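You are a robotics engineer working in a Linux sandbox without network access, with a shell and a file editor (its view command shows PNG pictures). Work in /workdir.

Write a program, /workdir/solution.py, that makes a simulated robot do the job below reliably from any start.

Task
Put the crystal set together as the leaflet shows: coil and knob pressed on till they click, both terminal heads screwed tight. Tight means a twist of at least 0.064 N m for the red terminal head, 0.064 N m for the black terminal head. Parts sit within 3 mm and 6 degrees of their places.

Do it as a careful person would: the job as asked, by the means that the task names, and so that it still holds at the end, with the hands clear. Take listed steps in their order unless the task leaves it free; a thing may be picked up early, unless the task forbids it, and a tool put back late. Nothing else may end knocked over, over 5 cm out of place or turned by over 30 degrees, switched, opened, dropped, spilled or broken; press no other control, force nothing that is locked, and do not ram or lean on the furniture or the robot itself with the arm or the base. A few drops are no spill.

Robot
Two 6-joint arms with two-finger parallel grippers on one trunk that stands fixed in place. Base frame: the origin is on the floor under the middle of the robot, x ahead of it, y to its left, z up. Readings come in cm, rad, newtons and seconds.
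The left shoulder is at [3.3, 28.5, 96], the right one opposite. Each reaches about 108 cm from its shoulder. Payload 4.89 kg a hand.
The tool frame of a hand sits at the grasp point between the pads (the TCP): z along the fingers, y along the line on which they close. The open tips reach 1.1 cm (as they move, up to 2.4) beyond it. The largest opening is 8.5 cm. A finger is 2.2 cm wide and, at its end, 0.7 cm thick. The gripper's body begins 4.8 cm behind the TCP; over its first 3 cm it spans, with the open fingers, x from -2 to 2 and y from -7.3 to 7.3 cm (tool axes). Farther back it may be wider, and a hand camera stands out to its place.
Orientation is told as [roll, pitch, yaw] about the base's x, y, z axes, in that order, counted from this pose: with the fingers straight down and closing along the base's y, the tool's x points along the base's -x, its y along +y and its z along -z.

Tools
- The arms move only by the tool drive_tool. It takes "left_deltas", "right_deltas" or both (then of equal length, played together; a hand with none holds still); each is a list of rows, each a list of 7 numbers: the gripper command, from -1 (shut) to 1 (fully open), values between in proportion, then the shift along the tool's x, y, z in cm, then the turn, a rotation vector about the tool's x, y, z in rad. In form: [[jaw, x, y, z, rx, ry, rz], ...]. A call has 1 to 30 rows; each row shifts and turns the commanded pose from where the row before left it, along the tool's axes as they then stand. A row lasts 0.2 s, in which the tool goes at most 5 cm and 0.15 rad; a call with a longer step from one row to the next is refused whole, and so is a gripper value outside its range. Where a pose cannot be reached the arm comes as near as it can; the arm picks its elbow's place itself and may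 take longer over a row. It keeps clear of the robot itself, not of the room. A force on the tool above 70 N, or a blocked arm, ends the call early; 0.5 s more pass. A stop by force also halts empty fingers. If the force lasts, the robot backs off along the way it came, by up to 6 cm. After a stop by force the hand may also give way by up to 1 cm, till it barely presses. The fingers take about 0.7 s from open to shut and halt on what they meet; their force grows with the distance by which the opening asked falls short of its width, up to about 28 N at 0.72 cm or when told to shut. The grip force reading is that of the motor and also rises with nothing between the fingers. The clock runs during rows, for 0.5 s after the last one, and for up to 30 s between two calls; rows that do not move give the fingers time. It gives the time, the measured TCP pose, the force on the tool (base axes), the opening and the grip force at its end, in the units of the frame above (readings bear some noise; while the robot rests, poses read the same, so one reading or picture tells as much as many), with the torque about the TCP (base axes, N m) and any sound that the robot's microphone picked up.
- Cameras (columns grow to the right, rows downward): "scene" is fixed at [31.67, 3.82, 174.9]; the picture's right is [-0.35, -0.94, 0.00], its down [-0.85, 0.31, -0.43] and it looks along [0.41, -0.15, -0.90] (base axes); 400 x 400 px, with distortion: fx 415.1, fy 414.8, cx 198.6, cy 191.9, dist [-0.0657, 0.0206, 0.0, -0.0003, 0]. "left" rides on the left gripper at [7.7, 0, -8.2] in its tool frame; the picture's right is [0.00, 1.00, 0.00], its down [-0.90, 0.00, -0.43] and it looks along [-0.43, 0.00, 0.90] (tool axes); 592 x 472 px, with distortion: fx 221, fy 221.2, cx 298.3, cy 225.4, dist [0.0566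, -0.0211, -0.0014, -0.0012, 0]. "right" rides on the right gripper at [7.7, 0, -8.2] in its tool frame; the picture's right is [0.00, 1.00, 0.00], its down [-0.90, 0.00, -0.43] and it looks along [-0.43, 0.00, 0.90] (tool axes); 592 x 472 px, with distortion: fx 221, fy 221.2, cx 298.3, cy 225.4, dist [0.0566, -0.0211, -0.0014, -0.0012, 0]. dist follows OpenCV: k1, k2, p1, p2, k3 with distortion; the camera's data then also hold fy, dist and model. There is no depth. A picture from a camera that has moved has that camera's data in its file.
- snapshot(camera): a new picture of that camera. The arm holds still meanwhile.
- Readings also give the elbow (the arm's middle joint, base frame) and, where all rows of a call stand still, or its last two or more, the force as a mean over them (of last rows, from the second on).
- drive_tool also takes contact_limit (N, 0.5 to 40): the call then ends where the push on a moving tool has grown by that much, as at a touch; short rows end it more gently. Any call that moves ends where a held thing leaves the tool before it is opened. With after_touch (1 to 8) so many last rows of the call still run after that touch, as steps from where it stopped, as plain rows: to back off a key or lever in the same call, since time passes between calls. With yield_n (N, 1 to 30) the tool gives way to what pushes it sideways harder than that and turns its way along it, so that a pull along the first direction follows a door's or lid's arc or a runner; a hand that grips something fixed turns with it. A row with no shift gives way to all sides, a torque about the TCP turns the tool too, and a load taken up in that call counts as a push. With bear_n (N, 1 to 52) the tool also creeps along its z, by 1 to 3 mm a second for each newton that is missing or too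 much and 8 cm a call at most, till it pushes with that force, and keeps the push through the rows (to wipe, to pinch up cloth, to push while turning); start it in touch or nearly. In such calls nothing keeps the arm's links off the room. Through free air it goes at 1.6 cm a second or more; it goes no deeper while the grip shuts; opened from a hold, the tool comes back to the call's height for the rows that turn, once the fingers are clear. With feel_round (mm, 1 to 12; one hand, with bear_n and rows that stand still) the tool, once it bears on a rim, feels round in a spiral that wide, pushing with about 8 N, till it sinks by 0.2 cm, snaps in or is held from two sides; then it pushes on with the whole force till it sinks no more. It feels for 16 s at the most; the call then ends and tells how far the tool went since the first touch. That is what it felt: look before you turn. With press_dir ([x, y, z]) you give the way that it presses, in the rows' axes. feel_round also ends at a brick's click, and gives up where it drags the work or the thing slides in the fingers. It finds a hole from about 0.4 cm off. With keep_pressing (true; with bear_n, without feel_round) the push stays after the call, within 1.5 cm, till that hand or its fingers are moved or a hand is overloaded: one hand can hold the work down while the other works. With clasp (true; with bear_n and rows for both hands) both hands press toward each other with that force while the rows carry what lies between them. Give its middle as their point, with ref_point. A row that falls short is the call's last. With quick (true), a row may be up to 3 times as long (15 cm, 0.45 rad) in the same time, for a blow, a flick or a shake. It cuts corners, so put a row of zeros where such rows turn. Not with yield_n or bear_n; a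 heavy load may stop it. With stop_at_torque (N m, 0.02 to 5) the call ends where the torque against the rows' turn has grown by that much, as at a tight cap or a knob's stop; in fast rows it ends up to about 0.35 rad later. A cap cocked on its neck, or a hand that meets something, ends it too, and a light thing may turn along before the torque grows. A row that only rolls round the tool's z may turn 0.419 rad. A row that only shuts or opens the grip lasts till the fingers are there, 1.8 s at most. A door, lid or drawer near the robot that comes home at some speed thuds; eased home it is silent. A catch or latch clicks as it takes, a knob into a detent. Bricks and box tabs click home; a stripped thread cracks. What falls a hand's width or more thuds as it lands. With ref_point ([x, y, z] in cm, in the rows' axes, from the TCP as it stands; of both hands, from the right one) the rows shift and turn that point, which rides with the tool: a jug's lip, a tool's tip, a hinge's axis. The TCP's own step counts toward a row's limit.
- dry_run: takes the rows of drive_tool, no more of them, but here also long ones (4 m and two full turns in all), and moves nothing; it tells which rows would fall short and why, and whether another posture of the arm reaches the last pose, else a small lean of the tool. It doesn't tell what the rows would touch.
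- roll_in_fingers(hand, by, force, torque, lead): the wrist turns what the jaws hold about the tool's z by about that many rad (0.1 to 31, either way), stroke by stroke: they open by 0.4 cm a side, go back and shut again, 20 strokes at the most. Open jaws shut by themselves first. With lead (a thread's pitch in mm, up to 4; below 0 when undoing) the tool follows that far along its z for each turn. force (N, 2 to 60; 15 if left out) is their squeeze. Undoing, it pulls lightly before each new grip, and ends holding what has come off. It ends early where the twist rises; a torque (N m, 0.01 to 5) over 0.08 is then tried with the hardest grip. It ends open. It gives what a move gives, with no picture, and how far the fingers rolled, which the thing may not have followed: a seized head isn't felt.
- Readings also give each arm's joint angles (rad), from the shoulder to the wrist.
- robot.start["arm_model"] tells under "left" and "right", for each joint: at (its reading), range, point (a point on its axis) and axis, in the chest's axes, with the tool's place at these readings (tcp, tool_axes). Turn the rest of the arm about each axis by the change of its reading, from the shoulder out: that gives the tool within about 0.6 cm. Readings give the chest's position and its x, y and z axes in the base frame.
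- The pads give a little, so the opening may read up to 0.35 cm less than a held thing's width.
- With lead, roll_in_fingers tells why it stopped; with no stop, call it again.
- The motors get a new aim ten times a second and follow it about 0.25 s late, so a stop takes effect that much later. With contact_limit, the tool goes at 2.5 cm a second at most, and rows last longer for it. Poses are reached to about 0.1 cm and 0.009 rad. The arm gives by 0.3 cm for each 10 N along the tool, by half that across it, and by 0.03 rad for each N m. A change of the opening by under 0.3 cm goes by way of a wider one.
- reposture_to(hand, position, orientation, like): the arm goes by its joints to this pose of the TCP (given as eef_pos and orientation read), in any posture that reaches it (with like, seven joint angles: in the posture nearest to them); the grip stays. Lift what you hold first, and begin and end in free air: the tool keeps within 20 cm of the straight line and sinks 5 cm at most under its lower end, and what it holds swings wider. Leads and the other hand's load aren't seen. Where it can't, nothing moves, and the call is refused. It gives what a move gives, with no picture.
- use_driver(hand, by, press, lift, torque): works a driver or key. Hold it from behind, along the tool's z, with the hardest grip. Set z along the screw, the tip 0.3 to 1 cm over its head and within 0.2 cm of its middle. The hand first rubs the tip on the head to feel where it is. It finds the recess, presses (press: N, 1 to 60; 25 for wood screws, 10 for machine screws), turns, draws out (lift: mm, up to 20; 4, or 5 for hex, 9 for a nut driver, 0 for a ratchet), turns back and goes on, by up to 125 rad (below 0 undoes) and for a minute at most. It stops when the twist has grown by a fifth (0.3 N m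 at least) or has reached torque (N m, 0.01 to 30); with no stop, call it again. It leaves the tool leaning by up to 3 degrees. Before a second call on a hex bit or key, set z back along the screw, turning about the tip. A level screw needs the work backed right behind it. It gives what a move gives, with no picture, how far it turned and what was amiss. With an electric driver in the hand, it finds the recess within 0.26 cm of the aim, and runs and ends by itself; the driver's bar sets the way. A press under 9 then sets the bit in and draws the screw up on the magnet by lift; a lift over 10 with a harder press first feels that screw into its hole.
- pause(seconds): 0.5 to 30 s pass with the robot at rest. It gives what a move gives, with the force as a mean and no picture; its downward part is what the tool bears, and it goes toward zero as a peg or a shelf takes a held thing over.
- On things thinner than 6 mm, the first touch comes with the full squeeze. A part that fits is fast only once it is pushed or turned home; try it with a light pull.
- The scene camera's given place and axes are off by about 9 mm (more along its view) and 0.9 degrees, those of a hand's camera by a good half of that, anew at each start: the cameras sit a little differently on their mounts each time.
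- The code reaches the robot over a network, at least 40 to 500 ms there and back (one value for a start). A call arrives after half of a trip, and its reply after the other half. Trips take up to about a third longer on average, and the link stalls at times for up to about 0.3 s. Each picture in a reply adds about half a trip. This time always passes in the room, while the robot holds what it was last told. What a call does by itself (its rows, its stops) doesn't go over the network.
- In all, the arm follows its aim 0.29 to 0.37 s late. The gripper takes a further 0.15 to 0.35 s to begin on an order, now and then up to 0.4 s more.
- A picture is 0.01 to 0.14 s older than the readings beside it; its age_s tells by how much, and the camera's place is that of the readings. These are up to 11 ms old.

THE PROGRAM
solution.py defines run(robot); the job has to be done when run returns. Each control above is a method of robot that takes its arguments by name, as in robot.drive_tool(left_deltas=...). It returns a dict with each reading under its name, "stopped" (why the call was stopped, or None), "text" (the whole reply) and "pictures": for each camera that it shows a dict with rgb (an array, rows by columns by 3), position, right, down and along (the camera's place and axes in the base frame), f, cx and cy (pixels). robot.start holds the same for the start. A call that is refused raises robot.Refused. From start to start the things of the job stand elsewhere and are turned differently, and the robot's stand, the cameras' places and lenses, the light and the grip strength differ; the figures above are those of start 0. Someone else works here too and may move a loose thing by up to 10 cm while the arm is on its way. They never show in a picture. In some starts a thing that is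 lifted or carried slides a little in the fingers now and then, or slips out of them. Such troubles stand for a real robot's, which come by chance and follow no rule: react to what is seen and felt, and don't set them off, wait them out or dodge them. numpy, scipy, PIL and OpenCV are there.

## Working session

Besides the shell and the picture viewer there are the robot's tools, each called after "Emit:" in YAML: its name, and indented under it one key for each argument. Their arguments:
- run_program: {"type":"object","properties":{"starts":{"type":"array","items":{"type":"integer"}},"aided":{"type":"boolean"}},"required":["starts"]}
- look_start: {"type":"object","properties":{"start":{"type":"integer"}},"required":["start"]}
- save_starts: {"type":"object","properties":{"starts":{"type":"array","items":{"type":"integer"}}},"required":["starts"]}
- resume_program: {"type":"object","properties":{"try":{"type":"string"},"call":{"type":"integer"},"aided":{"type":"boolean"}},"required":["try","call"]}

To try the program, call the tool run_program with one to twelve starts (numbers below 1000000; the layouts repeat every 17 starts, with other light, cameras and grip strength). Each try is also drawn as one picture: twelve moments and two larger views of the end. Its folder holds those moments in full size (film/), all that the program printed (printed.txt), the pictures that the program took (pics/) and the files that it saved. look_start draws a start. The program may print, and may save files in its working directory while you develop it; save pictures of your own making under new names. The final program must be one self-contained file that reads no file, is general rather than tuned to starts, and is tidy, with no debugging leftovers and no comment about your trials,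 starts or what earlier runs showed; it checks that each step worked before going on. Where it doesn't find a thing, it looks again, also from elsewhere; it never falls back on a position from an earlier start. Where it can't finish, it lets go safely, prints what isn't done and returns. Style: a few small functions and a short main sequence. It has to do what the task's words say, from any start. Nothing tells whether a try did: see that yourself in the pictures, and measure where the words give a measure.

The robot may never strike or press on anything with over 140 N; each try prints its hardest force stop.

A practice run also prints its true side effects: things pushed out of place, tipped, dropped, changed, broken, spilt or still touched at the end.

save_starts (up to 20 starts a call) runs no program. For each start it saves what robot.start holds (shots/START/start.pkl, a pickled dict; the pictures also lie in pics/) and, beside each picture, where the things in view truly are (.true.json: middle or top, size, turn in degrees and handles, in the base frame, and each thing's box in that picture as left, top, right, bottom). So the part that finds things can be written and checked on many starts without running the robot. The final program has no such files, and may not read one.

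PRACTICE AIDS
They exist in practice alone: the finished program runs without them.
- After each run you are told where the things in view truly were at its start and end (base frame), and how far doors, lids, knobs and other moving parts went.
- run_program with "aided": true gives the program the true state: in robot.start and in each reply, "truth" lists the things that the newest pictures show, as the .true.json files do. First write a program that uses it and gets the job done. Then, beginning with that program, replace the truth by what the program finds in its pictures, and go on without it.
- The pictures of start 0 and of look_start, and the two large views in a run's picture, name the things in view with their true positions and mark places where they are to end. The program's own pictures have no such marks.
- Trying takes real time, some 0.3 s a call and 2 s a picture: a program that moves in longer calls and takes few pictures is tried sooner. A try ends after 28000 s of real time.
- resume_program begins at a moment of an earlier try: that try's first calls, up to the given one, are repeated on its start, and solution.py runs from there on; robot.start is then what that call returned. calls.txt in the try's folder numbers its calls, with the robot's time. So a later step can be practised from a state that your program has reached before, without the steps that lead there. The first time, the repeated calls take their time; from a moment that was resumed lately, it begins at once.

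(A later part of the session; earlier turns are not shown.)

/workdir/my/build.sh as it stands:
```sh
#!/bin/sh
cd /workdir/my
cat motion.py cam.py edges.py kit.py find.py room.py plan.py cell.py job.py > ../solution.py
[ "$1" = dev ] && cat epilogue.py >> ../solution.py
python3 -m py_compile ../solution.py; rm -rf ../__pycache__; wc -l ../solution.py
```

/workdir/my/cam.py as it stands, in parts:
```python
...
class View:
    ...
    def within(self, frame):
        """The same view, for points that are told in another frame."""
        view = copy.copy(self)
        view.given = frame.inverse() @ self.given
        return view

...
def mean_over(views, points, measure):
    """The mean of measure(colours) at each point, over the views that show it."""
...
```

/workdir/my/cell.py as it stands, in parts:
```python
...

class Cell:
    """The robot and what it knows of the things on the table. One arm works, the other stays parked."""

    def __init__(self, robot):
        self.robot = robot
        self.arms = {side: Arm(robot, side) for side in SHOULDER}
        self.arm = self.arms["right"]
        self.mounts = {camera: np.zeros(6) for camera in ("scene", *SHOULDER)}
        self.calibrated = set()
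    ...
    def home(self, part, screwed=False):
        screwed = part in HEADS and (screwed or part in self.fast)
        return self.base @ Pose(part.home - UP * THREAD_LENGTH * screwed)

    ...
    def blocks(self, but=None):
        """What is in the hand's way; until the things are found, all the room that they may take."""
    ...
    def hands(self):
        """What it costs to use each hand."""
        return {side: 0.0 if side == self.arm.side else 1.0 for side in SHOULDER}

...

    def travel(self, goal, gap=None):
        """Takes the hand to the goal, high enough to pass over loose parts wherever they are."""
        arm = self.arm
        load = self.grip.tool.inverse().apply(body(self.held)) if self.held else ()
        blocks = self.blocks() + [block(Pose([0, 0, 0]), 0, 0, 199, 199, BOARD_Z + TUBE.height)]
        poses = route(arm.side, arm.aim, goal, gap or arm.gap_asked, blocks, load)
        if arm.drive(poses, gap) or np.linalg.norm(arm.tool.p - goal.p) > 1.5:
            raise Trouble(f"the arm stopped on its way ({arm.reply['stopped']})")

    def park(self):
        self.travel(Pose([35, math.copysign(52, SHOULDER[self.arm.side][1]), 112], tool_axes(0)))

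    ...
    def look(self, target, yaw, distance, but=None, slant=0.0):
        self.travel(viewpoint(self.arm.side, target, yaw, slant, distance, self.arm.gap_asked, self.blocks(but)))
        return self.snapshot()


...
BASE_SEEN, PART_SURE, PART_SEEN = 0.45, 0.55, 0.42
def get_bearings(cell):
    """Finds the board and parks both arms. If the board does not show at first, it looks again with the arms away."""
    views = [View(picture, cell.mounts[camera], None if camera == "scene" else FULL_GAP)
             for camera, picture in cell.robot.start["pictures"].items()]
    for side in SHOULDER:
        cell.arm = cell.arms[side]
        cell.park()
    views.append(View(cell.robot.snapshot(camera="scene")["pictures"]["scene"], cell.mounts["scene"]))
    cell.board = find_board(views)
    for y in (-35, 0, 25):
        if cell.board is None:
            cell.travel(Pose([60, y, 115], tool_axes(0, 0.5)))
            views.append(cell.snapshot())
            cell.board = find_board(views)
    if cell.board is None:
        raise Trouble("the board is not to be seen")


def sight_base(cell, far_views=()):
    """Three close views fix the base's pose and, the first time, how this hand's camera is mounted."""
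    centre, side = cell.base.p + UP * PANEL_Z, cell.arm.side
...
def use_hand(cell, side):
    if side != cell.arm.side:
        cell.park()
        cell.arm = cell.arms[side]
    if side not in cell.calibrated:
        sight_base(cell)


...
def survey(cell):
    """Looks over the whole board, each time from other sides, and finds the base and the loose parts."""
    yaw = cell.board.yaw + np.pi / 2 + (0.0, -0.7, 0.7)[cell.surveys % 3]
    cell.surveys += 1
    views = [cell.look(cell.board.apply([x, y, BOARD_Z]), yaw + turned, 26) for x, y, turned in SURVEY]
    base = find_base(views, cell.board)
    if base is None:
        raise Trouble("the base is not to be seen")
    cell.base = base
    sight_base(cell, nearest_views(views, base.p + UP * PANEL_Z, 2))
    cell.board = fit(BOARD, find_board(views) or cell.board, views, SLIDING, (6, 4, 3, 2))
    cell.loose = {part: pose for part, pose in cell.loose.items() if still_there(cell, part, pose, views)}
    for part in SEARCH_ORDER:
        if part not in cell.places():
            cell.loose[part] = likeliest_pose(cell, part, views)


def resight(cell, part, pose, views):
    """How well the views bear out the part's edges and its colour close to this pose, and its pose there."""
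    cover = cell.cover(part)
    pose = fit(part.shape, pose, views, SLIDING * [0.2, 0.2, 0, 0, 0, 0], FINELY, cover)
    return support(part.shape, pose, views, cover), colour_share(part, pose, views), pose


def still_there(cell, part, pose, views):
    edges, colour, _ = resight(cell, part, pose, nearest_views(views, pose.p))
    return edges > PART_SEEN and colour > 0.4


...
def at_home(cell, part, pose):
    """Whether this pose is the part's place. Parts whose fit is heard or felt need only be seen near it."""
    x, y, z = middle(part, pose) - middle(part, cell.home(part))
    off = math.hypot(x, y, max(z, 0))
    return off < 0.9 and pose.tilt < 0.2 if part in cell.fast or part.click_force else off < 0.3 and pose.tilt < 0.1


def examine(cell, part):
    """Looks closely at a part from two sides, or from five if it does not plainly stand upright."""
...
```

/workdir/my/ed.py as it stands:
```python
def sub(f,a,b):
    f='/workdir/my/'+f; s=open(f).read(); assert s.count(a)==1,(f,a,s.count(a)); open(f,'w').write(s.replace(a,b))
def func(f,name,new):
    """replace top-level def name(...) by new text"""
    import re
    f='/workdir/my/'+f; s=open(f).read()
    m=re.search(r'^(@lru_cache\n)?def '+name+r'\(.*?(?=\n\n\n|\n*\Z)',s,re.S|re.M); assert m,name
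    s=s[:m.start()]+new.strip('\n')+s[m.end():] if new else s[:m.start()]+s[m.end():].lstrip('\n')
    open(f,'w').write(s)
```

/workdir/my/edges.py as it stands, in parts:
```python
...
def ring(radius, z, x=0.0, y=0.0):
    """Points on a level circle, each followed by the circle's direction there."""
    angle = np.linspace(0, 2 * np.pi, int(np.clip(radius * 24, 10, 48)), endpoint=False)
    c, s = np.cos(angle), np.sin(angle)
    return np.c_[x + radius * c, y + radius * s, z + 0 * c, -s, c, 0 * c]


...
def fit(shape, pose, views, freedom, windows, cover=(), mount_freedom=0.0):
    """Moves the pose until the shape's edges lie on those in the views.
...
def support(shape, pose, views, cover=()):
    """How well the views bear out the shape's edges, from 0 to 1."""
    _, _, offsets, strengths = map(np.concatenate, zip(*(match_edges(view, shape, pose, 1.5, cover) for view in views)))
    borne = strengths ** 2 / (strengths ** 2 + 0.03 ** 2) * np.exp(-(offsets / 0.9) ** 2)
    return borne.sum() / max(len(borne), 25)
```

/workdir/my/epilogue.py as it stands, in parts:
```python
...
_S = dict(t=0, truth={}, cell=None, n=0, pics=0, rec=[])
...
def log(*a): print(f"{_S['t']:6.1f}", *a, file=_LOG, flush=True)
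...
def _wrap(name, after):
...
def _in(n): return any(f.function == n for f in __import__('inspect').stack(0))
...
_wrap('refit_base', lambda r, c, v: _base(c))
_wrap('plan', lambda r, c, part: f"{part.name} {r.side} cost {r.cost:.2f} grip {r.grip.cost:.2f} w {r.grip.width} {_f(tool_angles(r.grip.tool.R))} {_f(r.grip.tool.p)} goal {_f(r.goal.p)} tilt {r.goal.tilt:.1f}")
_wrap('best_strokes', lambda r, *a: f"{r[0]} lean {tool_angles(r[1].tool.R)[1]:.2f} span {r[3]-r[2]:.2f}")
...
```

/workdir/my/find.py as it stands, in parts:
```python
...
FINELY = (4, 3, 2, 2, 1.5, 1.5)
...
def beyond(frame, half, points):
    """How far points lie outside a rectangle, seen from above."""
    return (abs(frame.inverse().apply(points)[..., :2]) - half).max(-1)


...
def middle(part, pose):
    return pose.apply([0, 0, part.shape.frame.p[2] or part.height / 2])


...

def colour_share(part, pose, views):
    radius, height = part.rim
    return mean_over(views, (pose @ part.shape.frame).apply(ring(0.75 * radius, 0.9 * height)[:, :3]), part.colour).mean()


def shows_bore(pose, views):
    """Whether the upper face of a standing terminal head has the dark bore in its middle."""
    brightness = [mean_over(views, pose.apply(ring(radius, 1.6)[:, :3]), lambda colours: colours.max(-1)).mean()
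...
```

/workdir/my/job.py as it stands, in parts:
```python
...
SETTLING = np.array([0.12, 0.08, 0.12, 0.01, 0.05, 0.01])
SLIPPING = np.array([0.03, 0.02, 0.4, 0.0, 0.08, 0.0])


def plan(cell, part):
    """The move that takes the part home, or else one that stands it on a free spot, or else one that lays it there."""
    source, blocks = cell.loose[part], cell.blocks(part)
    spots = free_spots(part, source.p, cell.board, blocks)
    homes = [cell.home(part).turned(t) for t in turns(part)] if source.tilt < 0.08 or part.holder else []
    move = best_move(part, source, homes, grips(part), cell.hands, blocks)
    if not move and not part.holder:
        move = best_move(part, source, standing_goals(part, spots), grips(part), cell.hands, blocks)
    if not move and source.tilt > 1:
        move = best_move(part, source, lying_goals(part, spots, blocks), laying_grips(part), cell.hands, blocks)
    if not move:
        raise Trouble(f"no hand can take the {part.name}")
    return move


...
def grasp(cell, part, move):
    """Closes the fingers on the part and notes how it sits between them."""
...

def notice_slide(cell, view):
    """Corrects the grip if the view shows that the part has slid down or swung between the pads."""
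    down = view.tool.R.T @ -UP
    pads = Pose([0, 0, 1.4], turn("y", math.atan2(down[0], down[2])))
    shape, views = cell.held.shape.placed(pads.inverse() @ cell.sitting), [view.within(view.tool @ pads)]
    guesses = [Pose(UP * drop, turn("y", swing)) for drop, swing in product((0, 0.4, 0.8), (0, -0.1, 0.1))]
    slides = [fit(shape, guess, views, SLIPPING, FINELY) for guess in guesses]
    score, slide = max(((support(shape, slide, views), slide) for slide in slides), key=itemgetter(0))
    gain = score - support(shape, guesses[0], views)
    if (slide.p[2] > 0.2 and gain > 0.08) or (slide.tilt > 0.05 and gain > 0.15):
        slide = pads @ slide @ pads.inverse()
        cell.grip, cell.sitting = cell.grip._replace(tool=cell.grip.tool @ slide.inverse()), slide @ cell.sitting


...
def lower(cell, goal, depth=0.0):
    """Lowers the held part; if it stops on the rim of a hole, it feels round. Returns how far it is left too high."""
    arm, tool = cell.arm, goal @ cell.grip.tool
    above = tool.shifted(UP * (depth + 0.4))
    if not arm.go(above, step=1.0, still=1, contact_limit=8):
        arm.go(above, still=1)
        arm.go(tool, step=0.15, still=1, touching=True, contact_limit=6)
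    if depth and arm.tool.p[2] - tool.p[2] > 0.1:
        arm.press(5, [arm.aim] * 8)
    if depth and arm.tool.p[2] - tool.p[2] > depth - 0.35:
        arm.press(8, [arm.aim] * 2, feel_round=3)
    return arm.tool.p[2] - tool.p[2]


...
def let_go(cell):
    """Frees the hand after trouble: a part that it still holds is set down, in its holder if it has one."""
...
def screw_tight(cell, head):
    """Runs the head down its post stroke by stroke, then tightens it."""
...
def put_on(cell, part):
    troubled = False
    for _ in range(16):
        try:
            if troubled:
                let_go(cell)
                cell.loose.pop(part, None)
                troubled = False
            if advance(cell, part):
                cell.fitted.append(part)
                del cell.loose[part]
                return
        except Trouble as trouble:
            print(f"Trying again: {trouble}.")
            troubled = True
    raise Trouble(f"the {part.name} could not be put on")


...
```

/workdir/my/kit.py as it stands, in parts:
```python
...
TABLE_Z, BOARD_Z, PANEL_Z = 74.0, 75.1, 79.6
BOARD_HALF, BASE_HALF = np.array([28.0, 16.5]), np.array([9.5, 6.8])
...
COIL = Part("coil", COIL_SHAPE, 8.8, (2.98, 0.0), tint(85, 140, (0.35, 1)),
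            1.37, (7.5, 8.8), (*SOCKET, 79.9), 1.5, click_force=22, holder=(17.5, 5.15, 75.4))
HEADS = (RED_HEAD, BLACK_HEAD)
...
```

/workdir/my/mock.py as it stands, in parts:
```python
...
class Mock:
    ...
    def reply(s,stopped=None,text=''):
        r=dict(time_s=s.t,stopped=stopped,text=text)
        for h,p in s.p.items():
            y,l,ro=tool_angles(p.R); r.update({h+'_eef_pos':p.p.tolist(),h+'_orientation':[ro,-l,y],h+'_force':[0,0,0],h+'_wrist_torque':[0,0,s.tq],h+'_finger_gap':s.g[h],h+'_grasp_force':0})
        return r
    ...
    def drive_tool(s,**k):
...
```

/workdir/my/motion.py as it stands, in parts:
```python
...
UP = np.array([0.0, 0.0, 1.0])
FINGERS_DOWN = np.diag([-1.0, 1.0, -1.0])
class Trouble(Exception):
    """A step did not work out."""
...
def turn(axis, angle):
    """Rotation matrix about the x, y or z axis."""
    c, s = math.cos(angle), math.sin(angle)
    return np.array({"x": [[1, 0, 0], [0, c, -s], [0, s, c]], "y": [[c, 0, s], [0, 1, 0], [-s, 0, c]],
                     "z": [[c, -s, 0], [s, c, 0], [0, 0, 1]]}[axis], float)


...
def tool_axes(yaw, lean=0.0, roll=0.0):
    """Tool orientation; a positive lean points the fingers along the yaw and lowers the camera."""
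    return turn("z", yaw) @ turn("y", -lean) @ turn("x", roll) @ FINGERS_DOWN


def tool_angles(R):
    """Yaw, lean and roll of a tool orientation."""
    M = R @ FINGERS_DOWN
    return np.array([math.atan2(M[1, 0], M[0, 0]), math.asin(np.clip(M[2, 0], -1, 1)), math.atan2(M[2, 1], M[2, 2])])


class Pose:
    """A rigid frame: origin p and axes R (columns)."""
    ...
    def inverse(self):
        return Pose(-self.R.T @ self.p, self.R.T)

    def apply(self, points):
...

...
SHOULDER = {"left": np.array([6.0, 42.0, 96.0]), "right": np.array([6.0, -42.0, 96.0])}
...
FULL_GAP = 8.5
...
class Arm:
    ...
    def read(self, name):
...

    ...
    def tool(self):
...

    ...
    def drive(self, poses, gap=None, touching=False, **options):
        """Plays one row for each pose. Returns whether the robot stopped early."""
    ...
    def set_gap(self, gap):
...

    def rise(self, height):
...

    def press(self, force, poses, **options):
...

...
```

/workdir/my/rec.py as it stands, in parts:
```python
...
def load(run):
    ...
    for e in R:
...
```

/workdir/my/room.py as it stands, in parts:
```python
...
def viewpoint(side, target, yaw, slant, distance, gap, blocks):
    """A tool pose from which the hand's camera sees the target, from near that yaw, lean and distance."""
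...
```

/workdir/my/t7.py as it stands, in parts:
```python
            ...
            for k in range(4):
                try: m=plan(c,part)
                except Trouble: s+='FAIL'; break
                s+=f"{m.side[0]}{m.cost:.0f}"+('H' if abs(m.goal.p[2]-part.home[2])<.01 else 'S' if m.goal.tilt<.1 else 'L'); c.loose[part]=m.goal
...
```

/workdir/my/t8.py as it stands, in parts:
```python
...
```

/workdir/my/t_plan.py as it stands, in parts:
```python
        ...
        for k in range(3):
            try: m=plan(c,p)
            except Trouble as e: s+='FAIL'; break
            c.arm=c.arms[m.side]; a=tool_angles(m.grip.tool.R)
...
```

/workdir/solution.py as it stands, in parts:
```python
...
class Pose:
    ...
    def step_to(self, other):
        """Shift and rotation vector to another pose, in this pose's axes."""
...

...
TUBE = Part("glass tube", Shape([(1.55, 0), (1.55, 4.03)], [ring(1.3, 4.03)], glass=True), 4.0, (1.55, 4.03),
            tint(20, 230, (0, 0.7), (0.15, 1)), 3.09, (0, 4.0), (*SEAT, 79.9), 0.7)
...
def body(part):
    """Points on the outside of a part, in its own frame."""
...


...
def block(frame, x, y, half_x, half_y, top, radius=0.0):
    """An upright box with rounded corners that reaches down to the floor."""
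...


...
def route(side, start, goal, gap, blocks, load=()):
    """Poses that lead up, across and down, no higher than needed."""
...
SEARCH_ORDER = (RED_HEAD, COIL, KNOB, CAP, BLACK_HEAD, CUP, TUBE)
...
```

```bash
cd /workdir && my/lg 019_start79 258 280 | cut -c1-220; my/lg 019_start79 418 440 | cut -c1-220;  my/lg 019_start79 558 575 | cut -c1-220; my/lg 019_start79 600 612 | cut -c1-220;  my/lg 019_start79 674 700 | cut -c1-220; python3 my/t8.py 018 | cut -c1-200
```

```text
 258.6 #105 l travel<grasp 6  [69.98 -10.01 80.97] [0.00 -0.01 0.52] F [-0.7 0.3 0.3] T [-0.02 0.01 -0.01] gap 3.08 0.1
 258.6 #106 snap 25 snapshot<confirm<grasp 
 258.6 >> resight black head 0.76 1.00
 260.6 #107 l grasp 3 cl8.0 [70.09 -9.94 78.71] [0.00 -0.01 0.52] F [0.7 0.2 0.7] T [0.00 0.00 0.01] gap 3.08 0.0
 262.0 #108 l grasp 3 cl8.0 [70.05 -9.96 77.75] [0.00 -0.01 0.52] F [-0.2 0.1 0.3] T [0.00 0.02 0.02] gap 3.08 0.1
 263.4 #109 l set_gap<grasp 1  [70.05 -9.96 77.75] [0.00 -0.01 0.52] F [0.1 -0.5 0.0] T [0.02 -0.03 -0.01] gap 1.86 35.1
 263.4 #110 snap 26 snapshot<grasp held [70.06 -9.95 75.90] TRUE [70.0, -10.0, 75.9] yaw -18.0 tilt 0 z [75.1, 76.8]
 263.4 >> grasp black head mid [70.09 -10.02 75.90] foot z 75.10 tilt 0 yaw -45
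 265.2 #111 l rise<carry<insert 4  [70.11 -9.98 80.80] [0.00 -0.01 0.52] F [0.2 -1.4 0.4] T [0.03 -0.01 -0.02] gap 1.86 35.3
 268.1 #112 l travel<carry<insert 10  [71.92 0.08 86.79] [0.00 -0.00 -0.42] F [0.2 0.0 -0.3] T [0.02 0.06 0.01] gap 1.86 34.5
 268.1 #113 snap 27 snapshot<carry<insert held [71.94 0.08 84.94] TRUE [71.8, 0.1, 85.2] yaw -70.0 tilt 0 z [84.4, 86.0]
 268.1 >> support 0.72
 268.1 >> refit_base [80.02 0.53] -143.4 TRUE [80.0, 0.5, 78.3] yaw -143.0 tilt 0 z [75.1, 81.5]
 270.6 #114 l lower<insert 4 cl8.0 [72.00 -0.01 84.60] [0.00 -0.00 -0.41] F [-0.1 -0.2 -0.2] T [0.00 -0.03 0.02] gap 1.86 34.7
 271.8 #115 l lower<insert 2  [72.00 -0.01 84.60] [0.00 -0.00 -0.41] F [0.0 0.2 0.1] T [-0.03 -0.02 0.03] gap 1.86 34.9
 274.2 #116 l lower<insert 8 cl6.0 [72.06 -0.02 83.55] [0.00 -0.00 -0.41] F [0.2 0.2 -0.2] T [-0.01 -0.02 0.00] gap 1.86 34.6
 274.2 >> lower black head off [0.14 -0.03 0.00]
 275.6 #117 l set_gap<release<insert 1  [72.06 -0.02 83.55] [0.00 -0.00 -0.41] F [-0.1 -0.9 0.1] T [0.00 0.00 -0.02] gap 3.1 0.0
 277.2 #118 l rise<release<insert 4  [71.98 0.09 86.75] [0.00 -0.00 -0.41] F [0.0 -0.7 0.7] T [0.02 -0.02 0.00] gap 3.1 0.0
 279.8 #119 l travel<look<examine 8  [72.54 -2.14 91.73] [0.00 -0.00 -1.27] F [0.2 0.4 -0.4] T [-0.01 0.03 -0.05] gap 3.1 0.0
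 279.8 #120 snap 28 snapshot<look<examine 
 418.5 #183 r grasp 4 cl8.0 [98.65 -13.07 78.41] [-0.00 -0.40 0.78] F [0.0 0.3 -1.0] T [-0.04 0.00 0.03] gap 4.18 0.1
 420.1 #184 r set_gap<grasp 1  [98.64 -13.06 78.41] [-0.00 -0.40 0.78] F [0.4 -0.2 0.9] T [0.02 -0.02 -0.03] gap 2.98 34.3
 420.1 #185 snap 35 snapshot<grasp held [99.01 -12.70 76.10] TRUE [99.0, -12.7, 76.1] yaw -99.0 tilt 0 z [75.1, 77.1]
 420.1 >> grasp knob mid [98.99 -12.69 76.10] foot z 75.10 tilt 0 yaw -45
 421.9 #186 r rise<carry<insert 4  [98.61 -13.00 81.62] [-0.00 -0.40 0.78] F [0.0 -0.9 0.6] T [-0.01 0.02 0.02] gap 2.98 34.9
 424.5 #187 r travel<carry<insert 9  [77.57 2.24 86.78] [-0.00 -0.40 0.37] F [0.5 0.4 0.1] T [-0.01 0.00 -0.01] gap 2.98 34.7
 424.5 #188 snap 36 snapshot<carry<insert held [78.04 2.42 84.47] TRUE [78.1, 2.4, 84.3] yaw -124.0 tilt 0 z [83.3, 85.4]
 424.5 >> support 0.54
 424.5 >> refit_base [80.02 0.48] -143.5 TRUE [80.0, 0.6, 78.3] yaw -143.0 tilt 0 z [75.1, 81.5]
 428.1 #189 r lower<insert 3 cl8.0 [77.07 2.09 85.06] [-0.00 -0.40 0.37] F [-0.2 1.0 -0.5] T [0.02 0.02 0.01] gap 2.98 34.8
 429.4 #190 r lower<insert 2  [77.15 2.04 84.95] [-0.00 -0.40 0.37] F [-0.8 0.0 0.0] T [-0.02 -0.01 -0.04] gap 2.98 34.7
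 432.2 #191 r lower<insert 11 cl6.0 [77.12 2.09 83.76] [0.00 -0.40 0.37] F [-0.4 0.7 0.6] T [0.04 0.01 0.00] gap 2.98 34.6 heard: snap STOP row 11 touch
 434.6 #192 r press<lower<insert 8 {'bear_n': 5.0, } [77.12 2.09 83.75] [0.00 -0.40 0.37] F [-0.5 -0.3 2.7] T [0.09 0.02 0.04] gap 2.98 34.7
 434.6 >> lower knob off [-0.12 0.01 0.14]
 437.5 #193 r press<press_home<insert 10 {'bear_n': 14.0, } [77.11 2.09 83.75] [0.00 -0.40 0.37] F [-1.7 -0.7 12.4] T [0.00 0.03 0.01] gap 2.98 35.4
 558.6 #256 r grasp 3 cl8.0 [68.79 7.81 81.34] [0.00 -0.20 0.53] F [1.1 0.8 0.5] T [-0.02 -0.04 0.04] gap 2.48 0.1
 560.3 #257 r set_gap<grasp 1  [68.78 7.84 81.34] [0.00 -0.20 0.53] F [-0.9 1.4 0.9] T [0.04 0.00 0.00] gap 1.42 34.8
 560.3 #258 snap 56 snapshot<grasp held [68.72 7.82 78.00] TRUE [68.6, 7.8, 78.0] yaw -46.0 tilt 1 z [75.9, 80.2]
 560.3 >> grasp whisker cap mid [68.67 7.88 78.00] foot z 75.90 tilt 0 yaw -45
 562.1 #259 r rise<carry<insert 4  [68.86 7.81 84.46] [0.00 -0.20 0.53] F [-0.9 0.5 -0.3] T [0.02 0.01 0.00] gap 1.42 34.9
 564.8 #260 r travel<carry<insert 9  [85.54 2.29 91.13] [0.00 -0.20 0.38] F [-0.2 0.3 -1.7] T [0.00 0.01 0.02] gap 1.35 34.8
 564.8 #261 snap 57 snapshot<carry<insert held [85.47 2.27 87.79] TRUE [85.4, 2.3, 87.5] yaw -56.0 tilt 1 z [85.4, 89.6]
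 564.8 !! SLIDE whisker cap [-0.21 0.01 -0.41 0.00 0.07 0.00] now [85.60 2.32 87.35] TRUE [85.4, 2.3, 87.5] yaw -56.0 tilt 1 z [85.4, 89.6]
 564.8 >> support 0.59
 564.8 >> refit_base [79.92 0.44] -143.4 TRUE [80.0, 0.5, 78.3] yaw -143.0 tilt 0 z [75.1, 81.5]
 567.2 #262 r lower<insert 4 cl8.0 [85.13 2.16 88.83] [0.00 -0.13 0.38] F [1.2 0.1 -1.3] T [-0.01 0.02 -0.03] gap 1.35 34.7
 568.4 #263 r lower<insert 2  [85.32 2.10 89.08] [0.00 -0.13 0.38] F [-0.3 -0.5 -1.1] T [-0.03 0.00 0.00] gap 1.35 34.9
 570.9 #264 r lower<insert 9 cl6.0 [85.36 2.20 88.46] [0.00 -0.13 0.38] F [0.1 0.2 0.3] T [-0.02 0.00 -0.02] gap 1.35 34.8 STOP row 9 touch
 573.3 #265 r press<lower<insert 8 {'bear_n': 5.0, } [85.37 2.21 88.45] [0.00 -0.13 0.38] F [-0.2 -0.5 5.8] T [-0.07 0.09 0.04] gap 1.35 34.4
 600.5 #277 r travel<grasp 17  [93.90 -16.09 87.32] [-0.00 -0.40 -0.78] F [0.4 -0.8 0.4] T [-0.02 -0.02 0.00] gap 2.47 0.0
 600.5 #278 snap 62 snapshot<confirm<grasp 
 600.5 >> resight coil 0.75 0.81
 602.5 #279 r grasp 3 cl8.0 [93.94 -16.11 84.94] [-0.00 -0.40 -0.78] F [0.1 0.0 0.0] T [0.00 0.02 -0.02] gap 2.47 0.1
 604.0 #280 r grasp 3 cl8.0 [93.95 -16.10 84.00] [-0.00 -0.40 -0.78] F [-0.2 -0.8 0.1] T [0.00 -0.02 0.01] gap 2.47 0.0
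 605.4 #281 r set_gap<grasp 1  [93.94 -16.07 83.91] [-0.00 -0.40 -0.78] F [1.0 -0.2 0.0] T [-0.02 0.01 -0.03] gap 1.37 34.8
 605.4 #282 snap 63 snapshot<grasp held [94.02 -16.16 81.13] TRUE [94.0, -16.2, 79.8] yaw -45.0 tilt 0 z [75.4, 84.2]
 605.4 >> grasp coil mid [94.01 -16.20 81.22] foot z 75.40 tilt 0 yaw -45
 607.2 #283 r rise<carry<insert 4  [93.99 -16.07 87.09] [-0.00 -0.40 -0.78] F [0.9 -1.4 -0.5] T [-0.04 0.01 0.03] gap 0.03 28.6
 608.0 #284 r travel<carry<insert 13  [94.02 -16.09 87.05] [-0.01 -0.40 -0.78] F [0.4 -0.5 -0.4] T [-0.01 0.03 0.01] gap 0.03 28.1 STOP row 1 the held thing left the tool
 608.0 !! TROUBLE in insert the arm stopped on its way (STOP row 1 the held thing left the tool
 608.0 !! TROUBLE in advance the arm stopped on its way (STOP row 1 the held thing left the tool
 609.5 #285 r set_gap<let_go<put_on 1  [93.99 -16.07 87.09] [-0.00 -0.40 -0.78] F [-0.2 0.2 0.1] T [-0.01 0.00 -0.01] gap 1.21 0.0
 611.0 #286 r rise<let_go<put_on 4  [94.00 -16.06 90.33] [-0.00 -0.40 -0.78] F [-0.3 -0.1 0.5] T [0.00 0.02 -0.02] gap 1.21 0.0
 674.8 #312 r grasp 4 cl8.0 [93.93 -16.09 83.96] [0.01 -0.40 -0.79] F [-0.1 -0.4 0.5] T [-0.04 0.01 -0.02] gap 2.59 0.0
 676.4 #313 r set_gap<grasp 1  [93.93 -16.09 83.97] [0.01 -0.40 -0.79] F [0.3 -0.5 0.8] T [0.01 -0.02 -0.02] gap 1.4 34.6
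 676.4 #314 snap 76 snapshot<grasp held [94.09 -16.23 81.23] TRUE [94.1, -16.2, 79.8] yaw -45.0 tilt 1 z [75.4, 84.2]
 676.4 >> grasp coil mid [94.06 -16.26 81.22] foot z 75.40 tilt 0 yaw -45
 678.2 #315 r rise<carry<insert 4  [94.04 -16.01 87.16] [0.01 -0.40 -0.79] F [0.8 -0.8 -1.0] T [0.01 0.00 0.02] gap 1.4 35.1
 681.7 #316 r travel<carry<insert 13  [78.96 -5.05 91.60] [0.00 -0.40 0.64] F [0.3 0.5 -1.5] T [-0.02 -0.03 0.02] gap 1.4 34.9
 681.7 #317 snap 77 snapshot<carry<insert held [79.12 -4.92 88.86] TRUE [79.2, -4.8, 87.0] yaw 37.0 tilt 4 z [82.4, 91.6]
 681.7 !! SLIDE coil [-0.29 0.00 -0.36 0.00 0.07 0.00] now [79.21 -4.86 88.43] TRUE [79.2, -4.8, 87.0] yaw 37.0 tilt 4 z [82.4, 91.6]
 681.7 >> support 0.58
 681.7 >> refit_base [79.89 0.50] -143.1 TRUE [80.0, 0.5, 78.3] yaw -143.0 tilt 0 z [75.1, 81.5]
 683.7 #318 r lower<insert 2 cl8.0 [79.00 -4.75 90.78] [-0.00 -0.33 0.64] F [-0.1 -0.6 -0.5] T [0.00 0.02 -0.03] gap 1.4 35.2
 684.9 #319 r lower<insert 2  [79.09 -4.78 90.77] [-0.00 -0.33 0.64] F [-0.4 0.5 -1.2] T [-0.02 0.02 0.03] gap 1.4 34.6
 688.3 #320 r lower<insert 14 cl6.0 [79.09 -4.83 89.47] [-0.00 -0.34 0.64] F [-0.1 0.1 0.7] T [0.04 -0.06 0.01] gap 1.4 34.7 STOP row 14 touch
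 690.7 #321 r press<lower<insert 8 {'bear_n': 5.0, } [79.09 -4.83 89.47] [-0.00 -0.34 0.64] F [-0.4 1.0 3.9] T [0.01 -0.02 -0.02] gap 1.4 35.0
 690.7 >> lower coil off [0.09 0.04 0.56]
 693.5 #322 r press<press_home<insert 10 {'bear_n': 22.0, } [79.16 -4.80 88.85] [-0.01 -0.35 0.64] F [-0.1 0.9 20.5] T [0.03 0.02 0.04] gap 1.4 35.3 heard: snap
 696.0 #323 r press<press_home<insert 8 {'bear_n': 2.0, } [79.16 -4.79 88.85] [-0.01 -0.34 0.64] F [4.4 1.6 -0.5] T [0.18 -0.29 -0.02] gap 1.4 34.8
 696.0 >> press_home coil clicks 1 foot 79.84
 697.8 #324 r set_gap<release<insert 1  [79.16 -4.80 88.85] [-0.01 -0.34 0.64] F [0.1 0.0 0.8] T [-0.01 -0.03 0.03] gap 2.52 0.1
 699.4 #325 r rise<release<insert 4  [79.15 -4.76 91.91] [-0.01 -0.33 0.64] F [-0.2 -0.2 0.4] T [0.00 0.02 0.01] gap 2.52 0.1
start51 (.184:0,0,0/0 (.1233:0,0,.1/1 (.2408:0,0,0/0 (.1459:0,0,0/0 (.1505:-.1,0,0/0 (.1542:0,0,0/0 (.1582:0,0,-1.4/0* (.2653:.1,.2,-1.3/5* (.2656:.2,.3,-1.2/6*
start52 (.1110:.1,0,0/0 (.1494:0,0,.1/0 (.2654:0,.1,0/0 (.2713:0,0,0/1 (.1761:.1,0,.1/0 (.2802:0,.1,0/1 (.2867:0,0,-1.4/1*
start53 (.183:-.1,0,0/0
start54 (.198:.1,0,.1/1 (.1282:-.1,0,.1/0 (.2455:0,0,0/0 (.1514:0,0,0/0 (.2574:0,0,.1/0 (.1622:0,0,0/0 (.2669:0,0,-1.5/1*
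start55 (.194:-.1,0,.1/1 (.1396:-.1,-.1,0/0 (.2729:-.2,0,-.4/1* (.1790:-.1,-.1,0/0 (.2842:0,0,0/0 (.1891:.1,0,-.1/0 (.1923:.1,.1,-.7/0* (.21416:0,-.1,-.1/2 (.21571:0,0,-1.5/0*
start57 (.1111:-.1,0,0/0 (.1268:0,0,0/0 (.1424:0,0,0/0 (.1477:0,-.1,0/1 (.1529:.1,0,0/0 (.1571:-.1,0,0/0 (.1613:.2,-.1,-1.8/4*
start58 (.183:0,0,0/0 (.1253:-.1,0,.1/0 (.2546:.1,-.1,0/0 (.1592:-.1,0,0/0 (.1647:0,.1,0/2 (.1681:0,0,0/0 (.2731:-.1,0,0/0 (.1769:-.1,.1,0/0 (.2819:0,0,-1.4/1*
start60 (.186:0,.1,.1/0
start61 (.192:-.1,0,0/0 (.1258:-.1,0,0/1
start62 (.195:0,0,.1/0 (.1284:0,0,0/0
start63 (.1103:0,0,.1/90 (.2501:-.1,0,-.1/1 (.2558:-.1,-.1,.1/0 (.1723:-.2,0,0/0 (.2888:0,0,-.1/0 (.1947:-.1,0,0/0 (.21000:0,0,-.1/0 (.11047:-.1,-.1,0/1 (.11091:0,-.1,-1.5/0*
start64 (.2176:-.1,0,0/0 (.1410:0,0,0/0 (.1674:0,0,0/0 (.1727:0,0,0/0 (.1779:-.1,0,0/0 (.1823:0,0,0/0 (.1864:-.1,0,-1.4/1*
```

```bash
cd /workdir && cat > /tmp/ed4.py <<'EOF'
exec(open('/workdir/my/ed.py').read())
sub('cell.py','''        """What it costs to use each hand."""
        return {side: 0.0 if side == self.arm.side else 1.0 for side in SHOULDER}''',
'''        """What it costs to use each hand. Where an arm is parked over the board, the other has no room to work."""
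        over = [side for side in SHOULDER if beyond(self.board, BOARD_HALF, PARKED[side].p) < 12]
        return {side: 0.0 if side == self.arm.side else 1.0 for side in over or SHOULDER}''')
sub('cell.py','self.travel(Pose([35, math.copysign(52, SHOULDER[self.arm.side][1]), 112], tool_axes(0)))','self.travel(PARKED[self.arm.side])')
sub('cell.py','class Cell:','PARKED = {"left": Pose([35, 52, 112], FINGERS_DOWN), "right": Pose([35, -52, 112], FINGERS_DOWN)}\n\n\nclass Cell:')
sub('cell.py','''        raise Trouble("the board is not to be seen")
''','''        raise Trouble("the board is not to be seen")
    if cell.arm.side not in cell.hands:
        cell.park()
        cell.arm = cell.arms["left"]
''')
sub('cell.py','''    cell.surveys += 1
''','''    cell.surveys += 1
    cell.arm.rise(max(BOARD_Z + 16 - cell.arm.aim.p[2], 0))
    cell.arm.set_gap(FULL_GAP)
''')
sub('cell.py','return edges > PART_SEEN and colour > 0.4','return edges > PART_SEEN - 0.08 and colour > 0.4')
func('find.py','colour_share','''
def colour_share(part, pose, views):
    """The share of the part's top that shows no other colour than its own."""
    radius, height = part.rim
    points = (pose @ part.shape.frame).apply(ring(0.75 * radius, 0.9 * height)[:, :3])
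    return 1 - mean_over(views, points, lambda colours: ~part.colour(colours)).mean()
''')
sub('job.py','''    if not move:
        raise Trouble(f"no hand can take the {part.name}")
    return move
''','''    return move
''')
sub('job.py','''or else one that lays it there."""''','''or lays it there, or None."""''')
func('job.py','advance','''
def move_on(cell, part, placed):
    """Takes the part to its place, or to where that is easier."""
    move = plan(cell, part)
    if not move:
        raise Trouble(f"no hand can take the {part.name}")
    use_hand(cell, move.side)
    grasp(cell, part, move)
    (press_again if placed else insert if np.isclose(move.goal.p[2], part.home[2]) else set_down)(cell, move.goal)


def advance(cell, part):
    """Looks at a part and takes the next step for it. Returns whether it is seen to be done."""
    if part not in cell.loose:
        survey(cell)
    move = not at_home(cell, part, cell.loose[part]) and plan(cell, part)
    use_hand(cell, move.side if move else cell.arm.side)
    examine(cell, part)
    placed = at_home(cell, part, cell.loose[part])
    if placed and part in HEADS and part not in cell.fast:
        screw_tight(cell, part)
    elif placed and (part in cell.fast or not part.click_force):
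        return True
    else:
        move_on(cell, part, placed)
    return False
''')
func('job.py','notice_slide','''
def notice_slide(cell, view):
    """Corrects the grip if the view shows that the part has slid down between the pads; the tall coil also swings."""
    down, swings = view.tool.R.T @ -UP, cell.held is COIL
    pads = Pose([0, 0, 1.4], turn("y", math.atan2(down[0], down[2])))
    shape, views = cell.held.shape.placed(pads.inverse() @ cell.sitting), [view.within(view.tool @ pads)]
    guesses = [Pose(UP * drop, turn("y", swings * drop * swing)) for drop, swing in product((0, 0.4, 0.8), (0, -0.2, 0.2))]
    slides = [fit(shape, guess, views, [0.03, 0.02, 0.4, 0, 0.05 * swings, 0], FINELY) for guess in guesses]
    score, slide = max(((support(shape, slide, views), slide) for slide in slides), key=itemgetter(0))
    if slide.p[2] > 0.15 and score > support(shape, guesses[0], views) + 0.08:
        slide = pads @ slide @ pads.inverse()
        cell.grip, cell.sitting = cell.grip._replace(tool=cell.grip.tool @ slide.inverse()), slide @ cell.sitting
''')
sub('job.py','\nSLIPPING = np.array([0.03, 0.02, 0.4, 0.0, 0.08, 0.0])','')
sub('job.py','''    if depth and arm.tool.p[2] - tool.p[2] > 0.1:
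        arm.press(5, [arm.aim] * 8)
''','''    arm.press(5, [arm.aim] * 8)
''')
sub('job.py','feel_round=3','feel_round=5')
sub('job.py','"""Lowers the held part; if it stops','"""Lowers the held part till it bears; if it stops')
s=open('/workdir/my/epilogue.py').read()
s=s.replace("_wrap('plan', lambda r, c, part: f","_wrap('plan', lambda r, c, part: 'NONE' if not r else f")
open('/workdir/my/epilogue.py','w').write(s)
s=open('/workdir/my/t_plan.py').read()
s=s.replace("""            try: m=plan(c,p)
            except Trouble as e: s+='FAIL'; break""","""            m=plan(c,p)
            if not m: s+='FAIL'; break""")
open('/workdir/my/t_plan.py','w').write(s)
s=open('/workdir/my/t7.py').read()
s=s.replace("""                try: m=plan(c,part)
                except Trouble: s+='FAIL'; break""","""                m=plan(c,part)
                if not m: s+='FAIL'; break""")
open('/workdir/my/t7.py','w').write(s)
EOF
python3 /tmp/ed4.py
cat > my/t11.py <<'EOF'
exec(open('/workdir/my/rec.py').read())
class RB: start={f'{s}_{k}':v for s in SHOULDER for k,v in(('orientation',[0,0,0]),('eef_pos',[50,0,100]))}
def cell_at(run,i):
    R=load(run); e=R[i]; c=Cell(RB); c.board=Pose(*e['board']); c.base=e['B']; c.loose=dict(e['PL']); c.arm=c.arms[e['cam']]
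    return R,c
def chain(c,p):
    s=''; keep=c.loose[p]
    for k in range(4):
        m=plan(c,p)
        if not m: s+='FAIL'; break
        s+=f"{m.side[0]}{tool_angles(m.grip.tool.R)[1]:.1f}({m.cost:.1f})"+('H ' if abs(m.goal.p[2]-p.home[2])<.01 else 'S ' if m.goal.tilt<.1 else 'L '); c.loose[p]=m.goal
        if s[-2]=='H': break
    c.loose[p]=keep; return s
if __name__=='__main__':
    R,c=cell_at('019_start78',45); c.arm=c.arms['right']; print(c.hands)
    for p,q in c.loose.items(): print(p.name,middle(p,q).round(1),round(q.tilt,2),round(q.yaw,2),chain(c,p) if p not in HEADS else '')
    print(R[45]['T']['knob'])
EOF
python3 my/t11.py
```

```text
{'right': 0.0}
coil [ 53.7 -62.9  81.2] 0.0 -1.56 r0.0(0.2)H 
knob [ 30.6 -42.3  75.7] 0.29 -1.56 r0.7(5.4)S r-0.2(3.2)H 
whisker cap [ 52.5 -27.9  78. ] 0.0 -1.56 r0.0(2.5)H 
crystal cup [ 40.8 -42.6  76.3] 0.0 -1.56 r0.0(4.4)H 
glass tube [ 34.4 -50.6  77.1] 0.0 -1.56 r-0.2(1.5)H 
red terminal head [ 62.  -48.8  81.2] 0.0 1.72 
black terminal head [ 60.  -35.4  81.2] 0.0 1.72 
{'name': 'cream skirted knob', 'centre': [30.6, -42.3, 75.7], 'size': [5.2, 5.2, 2.0], 'yaw': 76.0, 'tilt': 16, 'foot_top_z': [73.8, 77.5]}
```

```bash
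cd /workdir && for s in 72 75; do grep -h 'crystal cup\|travel<carry' runs/019_start$s/log.txt | grep -v 'plan\|standing' | awk '$1>630 && $1<845' | cut -c1-210; done
cat > /tmp/ed5.py <<'EOF'
exec(open('/workdir/my/ed.py').read())
sub('cell.py','def travel(self, goal, gap=None):','def travel(self, goal, gap=None, tolerance=1.5):')
sub('cell.py','''        if arm.drive(poses, gap) or np.linalg.norm(arm.tool.p - goal.p) > 1.5:
            raise Trouble(f"the arm stopped on its way ({arm.reply['stopped']})")''',
'''        if arm.drive(poses, gap):
            raise Trouble(arm.reply["stopped"])
        if np.linalg.norm(arm.tool.p - goal.p) > tolerance:
            raise Trouble("the arm did not get there")''')
sub('cell.py','''        self.travel(viewpoint(self.arm.side, target, yaw, slant, distance, self.arm.gap_asked, self.blocks(but)))
''','''        tool = viewpoint(self.arm.side, target, yaw, slant, distance, self.arm.gap_asked, self.blocks(but))
        self.travel(tool, tolerance=15)
''')
EOF
python3 /tmp/ed5.py; timeout 500 python3 my/t7.py
```

```text
 698.5 #277 r travel<carry<insert 9  [84.31 2.10 86.78] [0.00 -0.20 0.43] F [0.2 0.7 -0.9] T [0.02 0.02 -0.03] gap 2.95 26.5
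 737.5 >> examine (1.0s) crystal cup mid [53.50 7.94 76.27] foot z 75.10 tilt 0 yaw -45 TRUE [53.5, 7.9, 76.3] yaw -95.0 tilt 0 z [75.1, 77.4] (t=737.5) home [82.90 -4.99 80.87]
 745.2 >> resight (0.0s) crystal cup 0.69 1.00
 751.0 >> grasp (0.2s) crystal cup mid [53.49 8.00 76.27] foot z 75.10 tilt 0 yaw -45
 756.1 #302 r travel<carry<insert 15  [69.94 0.75 85.46] [0.00 0.00 1.16] F [0.3 -0.3 0.1] T [0.01 0.03 0.00] gap 0.01 22.1 stopped in row 11 (right hand): the held thing left the tool; the commanded pose is no
 791.5 >> likeliest_pose (5.3s) crystal cup mid [60.17 5.07 76.27] foot z 75.10 tilt 0 yaw -45 TRUE [60.2, 5.0, 76.3] yaw -117.0 tilt 0 z [75.1, 77.4] (t=791.5)
 819.9 >> examine (1.2s) crystal cup mid [60.19 5.07 76.27] foot z 75.10 tilt 0 yaw -45 TRUE [60.2, 5.0, 76.3] yaw -117.0 tilt 0 z [75.1, 77.4] (t=819.9) home [82.90 -5.02 80.87]
 828.3 >> resight (0.0s) crystal cup 0.69 0.92
 833.8 >> grasp (0.2s) crystal cup mid [60.22 5.03 76.27] foot z 75.10 tilt 0 yaw -45
 838.9 #334 r travel<carry<insert 9  [82.60 -4.72 86.25] [0.00 0.00 0.43] F [-0.5 0.4 -0.4] T [-0.03 0.02 -0.01] gap 1.37 26.8
 631.9 >> examine (0.9s) crystal cup mid [80.70 -1.40 76.27] foot z 75.10 tilt 0 yaw -45 TRUE [80.7, -1.5, 76.3] yaw -128.0 tilt 0 z [75.1, 77.4] (t=631.9) home [83.41 8.61 80.87]
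 637.5 >> resight (0.0s) crystal cup 0.65 1.00
 642.3 >> grasp (0.2s) crystal cup mid [80.72 -1.40 76.27] foot z 75.10 tilt 0 yaw -45
 646.5 #278 l travel<carry<insert 13  [82.06 3.36 87.90] [-0.01 0.00 0.26] F [-0.2 -0.3 0.2] T [0.00 -0.06 0.01] gap 0.01 20.0 stopped in row 8 (left hand): the held thing left the tool; the commanded pose is n
 681.2 >> likeliest_pose (5.6s) crystal cup mid [80.76 -1.42 76.27] foot z 75.10 tilt 0 yaw -45 TRUE [80.7, -1.5, 76.3] yaw -125.0 tilt 0 z [75.1, 77.4] (t=681.2)
 708.1 >> examine (1.0s) crystal cup mid [80.75 -1.47 76.27] foot z 75.10 tilt 0 yaw -45 TRUE [80.7, -1.5, 76.3] yaw -125.0 tilt 0 z [75.1, 77.4] (t=708.1) home [83.42 8.62 80.88]
 714.7 >> resight (0.0s) crystal cup 0.68 1.00
 719.4 >> grasp (0.2s) crystal cup mid [80.78 -1.47 76.27] foot z 75.10 tilt 0 yaw -45
 724.7 #310 l travel<carry<insert 13  [83.49 8.73 86.39] [0.00 0.00 -0.35] F [-0.2 0.3 -0.4] T [-0.02 0.00 0.05] gap 1.37 24.5
 731.0 >> lower (0.0s) crystal cup off [0.04 -0.12 0.01]
 740.1 >> examine (1.4s) crystal cup mid [83.37 8.63 80.87] foot z 79.70 tilt 0 yaw 25 TRUE [83.4, 8.6, 80.9] yaw 169.0 tilt 0 z [79.7, 82.0] (t=740.1) home [83.41 8.62 80.87]
 769.7 #332 l travel<carry<insert 11  [83.43 8.49 86.89] [-0.00 0.00 -0.36] F [0.1 0.7 0.3] T [-0.04 -0.03 0.01] gap 3.06 24.9
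 806.4 #354 l travel<carry<insert 8  [83.54 8.67 90.61] [-0.01 0.00 -0.36] F [-0.6 -0.4 -0.8] T [-0.02 -0.02 0.01] gap 1.36 24.5
46 red terminal head ['r9Lr10Sr3H', 'r10Sr3H', 'r3Lr11Sr3H', 'r3Lr11Sr3H', 'r10Sr3H'] 16s
46 crystal cup ['r7Sr4H', 'r3Lr10Sr4H', 'r4Lr10Sr4H', 'r7Sr4H'] 34s
46 glass tube ['r4Sr1H', 'l6Sr1H', 'r6Sr1H', 'r4Sr1H'] 29s
46 whisker cap ['r6H', 'r9H', 'r2Ll8H', 'r6H'] 4s
46 coil ['r7H', 'l11H', 'r3Lr10H', 'r7H'] 9s
46 knob ['r4Sr3H', 'r4Sr3H', 'r4Sr3H', 'r4Sr3H'] 7s
39 red terminal head ['r10Ll12Sl6H', 'r10Sl6H', 'r3Ll11Sl6H', 'r3Ll11Sl6H', 'r3Ll11Sl6H'] 23s
39 crystal cup ['r8Sr6H', 'r3Ll9Sr6H', 'r4Ll9Sr6H', 'r4Ll9Sr6H'] 37s
39 glass tube ['r4Sr2H', 'l6Sr2H', 'r4Sr2H', 'r4Sr2H'] 28s
39 whisker cap ['r6H', 'l8H', 'r2Ll8H', 'r7H'] 4s
39 coil ['r3Lr3Lr3Lr3L', 'r3Lr3Lr3Lr3L', 'r3Lr3Lr3Lr3L', 'r4Lr3Lr3Lr3L'] 102s
39 knob ['r4Sl4H', 'l6Sl4H', 'r4Sl4H', 'r4Sl4H'] 9s
35 red terminal head ['r9Lr9Sl5H', 'r10Sl5H', 'r3Lr10Sl5H', 'r3Lr10Sl5H', 'r10Sl5H'] 18s
35 crystal cup ['r7Sl6H', 'r3Ll10Sl6H', 'r4Ll10Sl6H', 'r8Sl6H'] 31s
35 glass tube ['r4Sr2H', 'l6Sr2H', 'r4Sr2H', 'r4Sr2H'] 37s
35 whisker cap ['r6H', 'r2Ll7H', 'r6H', 'r6H'] 3s
35 coil ['l8H', 'l10H', 'r8H', 'l8H'] 1s
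35 knob ['r4Sl4H', 'r5Sl4H', 'r4Sl4H', 'r4Sl4H'] 9s
44 red terminal head ['r10Lr11Sr4H', 'r11Sr3H', 'r3Lr10Sr3H', 'r10Sr3H', 'r3Lr10Sr3H'] 12s
44 crystal cup ['r8Sr4H', 'r3Lr10Sr5H', 'r8Sr4H', 'r4Lr10Sr5H'] 19s
44 glass tube ['r4Sr2H', 'r6Sr1H', 'r4Sr2H', 'r3Lr5Sr2H'] 19s
44 whisker cap ['r6H', 'r7H', 'r6H', 'r3Lr9H'] 3s
```

```bash
cd /workdir && cat > my/stress.py <<'EOF'


# ================= DEV ONLY: deliberate drops
import random
_dropped = set()
_travel = Cell.travel
def _t(s, goal, gap=None, tolerance=1.5):
    if s.held and s.held not in _dropped and _in('insert'):
        _dropped.add(s.held); arm = s.arm
        rnd = random.Random(int(arm.tool.p[0] * 1000))
        load = s.grip.tool.inverse().apply(body(s.held))
        poses = route(arm.side, arm.aim, goal, arm.gap_asked, s.blocks() + [block(Pose([0, 0, 0]), 0, 0, 199, 199, BOARD_Z + TUBE.height)], load)[:28]
        k = rnd.randint(1, max(len(poses) - 2, 1)); poses = poses[:k + 5]
        jaw = 2 * (s.grip.width + 0.8) / FULL_GAP - 1
        rows = [[-1.0 if i < k else jaw] + [round(float(v), 5) for v in a.step_to(b)] for i, (a, b) in enumerate(zip([arm.aim] + poses, poses))]
        arm.reply = s.robot.drive_tool(**{arm.side + '_deltas': rows}); arm.aim = arm.tool; arm.gap_asked = s.grip.width + 0.8
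        log('!! DROP', s.held.name, k, len(poses)); print('drop', s.held.name)
        raise Trouble('dropped')
    _travel(s, goal, gap, tolerance)
Cell.travel = _t
THREAD_LENGTH = 0.0
def screw_tight(c, head): c.fast.add(head)
_put = put_on
def put_on(c, part):
    t = _S['t']
    try: _put(c, part); print('OK', part.name, round(_S['t'] - t))
    except Trouble as e:
        print('FAILED', part.name); log('!! FAILED', part.name); let_go(c); c.loose.pop(part, None)
        if part in SEARCH_ORDER: globals()['SEARCH_ORDER'] = tuple(p for p in SEARCH_ORDER if p is not part)
        if part is TUBE: raise
ATTEMPTS = 9
EOF
cat > /tmp/ed6.py <<'EOF'
exec(open('/workdir/my/ed.py').read())
sub('job.py','range(16)','range(ATTEMPTS)')
sub('job.py','''the job

def move_on''','''the job

ATTEMPTS = 16


def move_on''')
sub('build.sh','[ "$1" = dev ] && cat epilogue.py >> ../solution.py','[ -n "$1" ] && cat epilogue.py >> ../solution.py\n[ "$1" = stress ] && cat stress.py >> ../solution.py')
EOF
python3 /tmp/ed6.py; my/build.sh dev; python3 my/mock.py 44;  my/build.sh stress; python3 my/mock.py 46 | tail
```

```text
1461 ../solution.py
The crystal set is put together.
time 496.3999999999895 calls 298 cpu 27
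1492 ../solution.py
Trying again: dropped.
OK glass tube 52
drop whisker cap
Trying again: dropped.
OK whisker cap 52
drop coil
Trying again: dropped.
OK coil 58
The crystal set is put together.
time 535.1999999999933 calls 363 cpu 70
```

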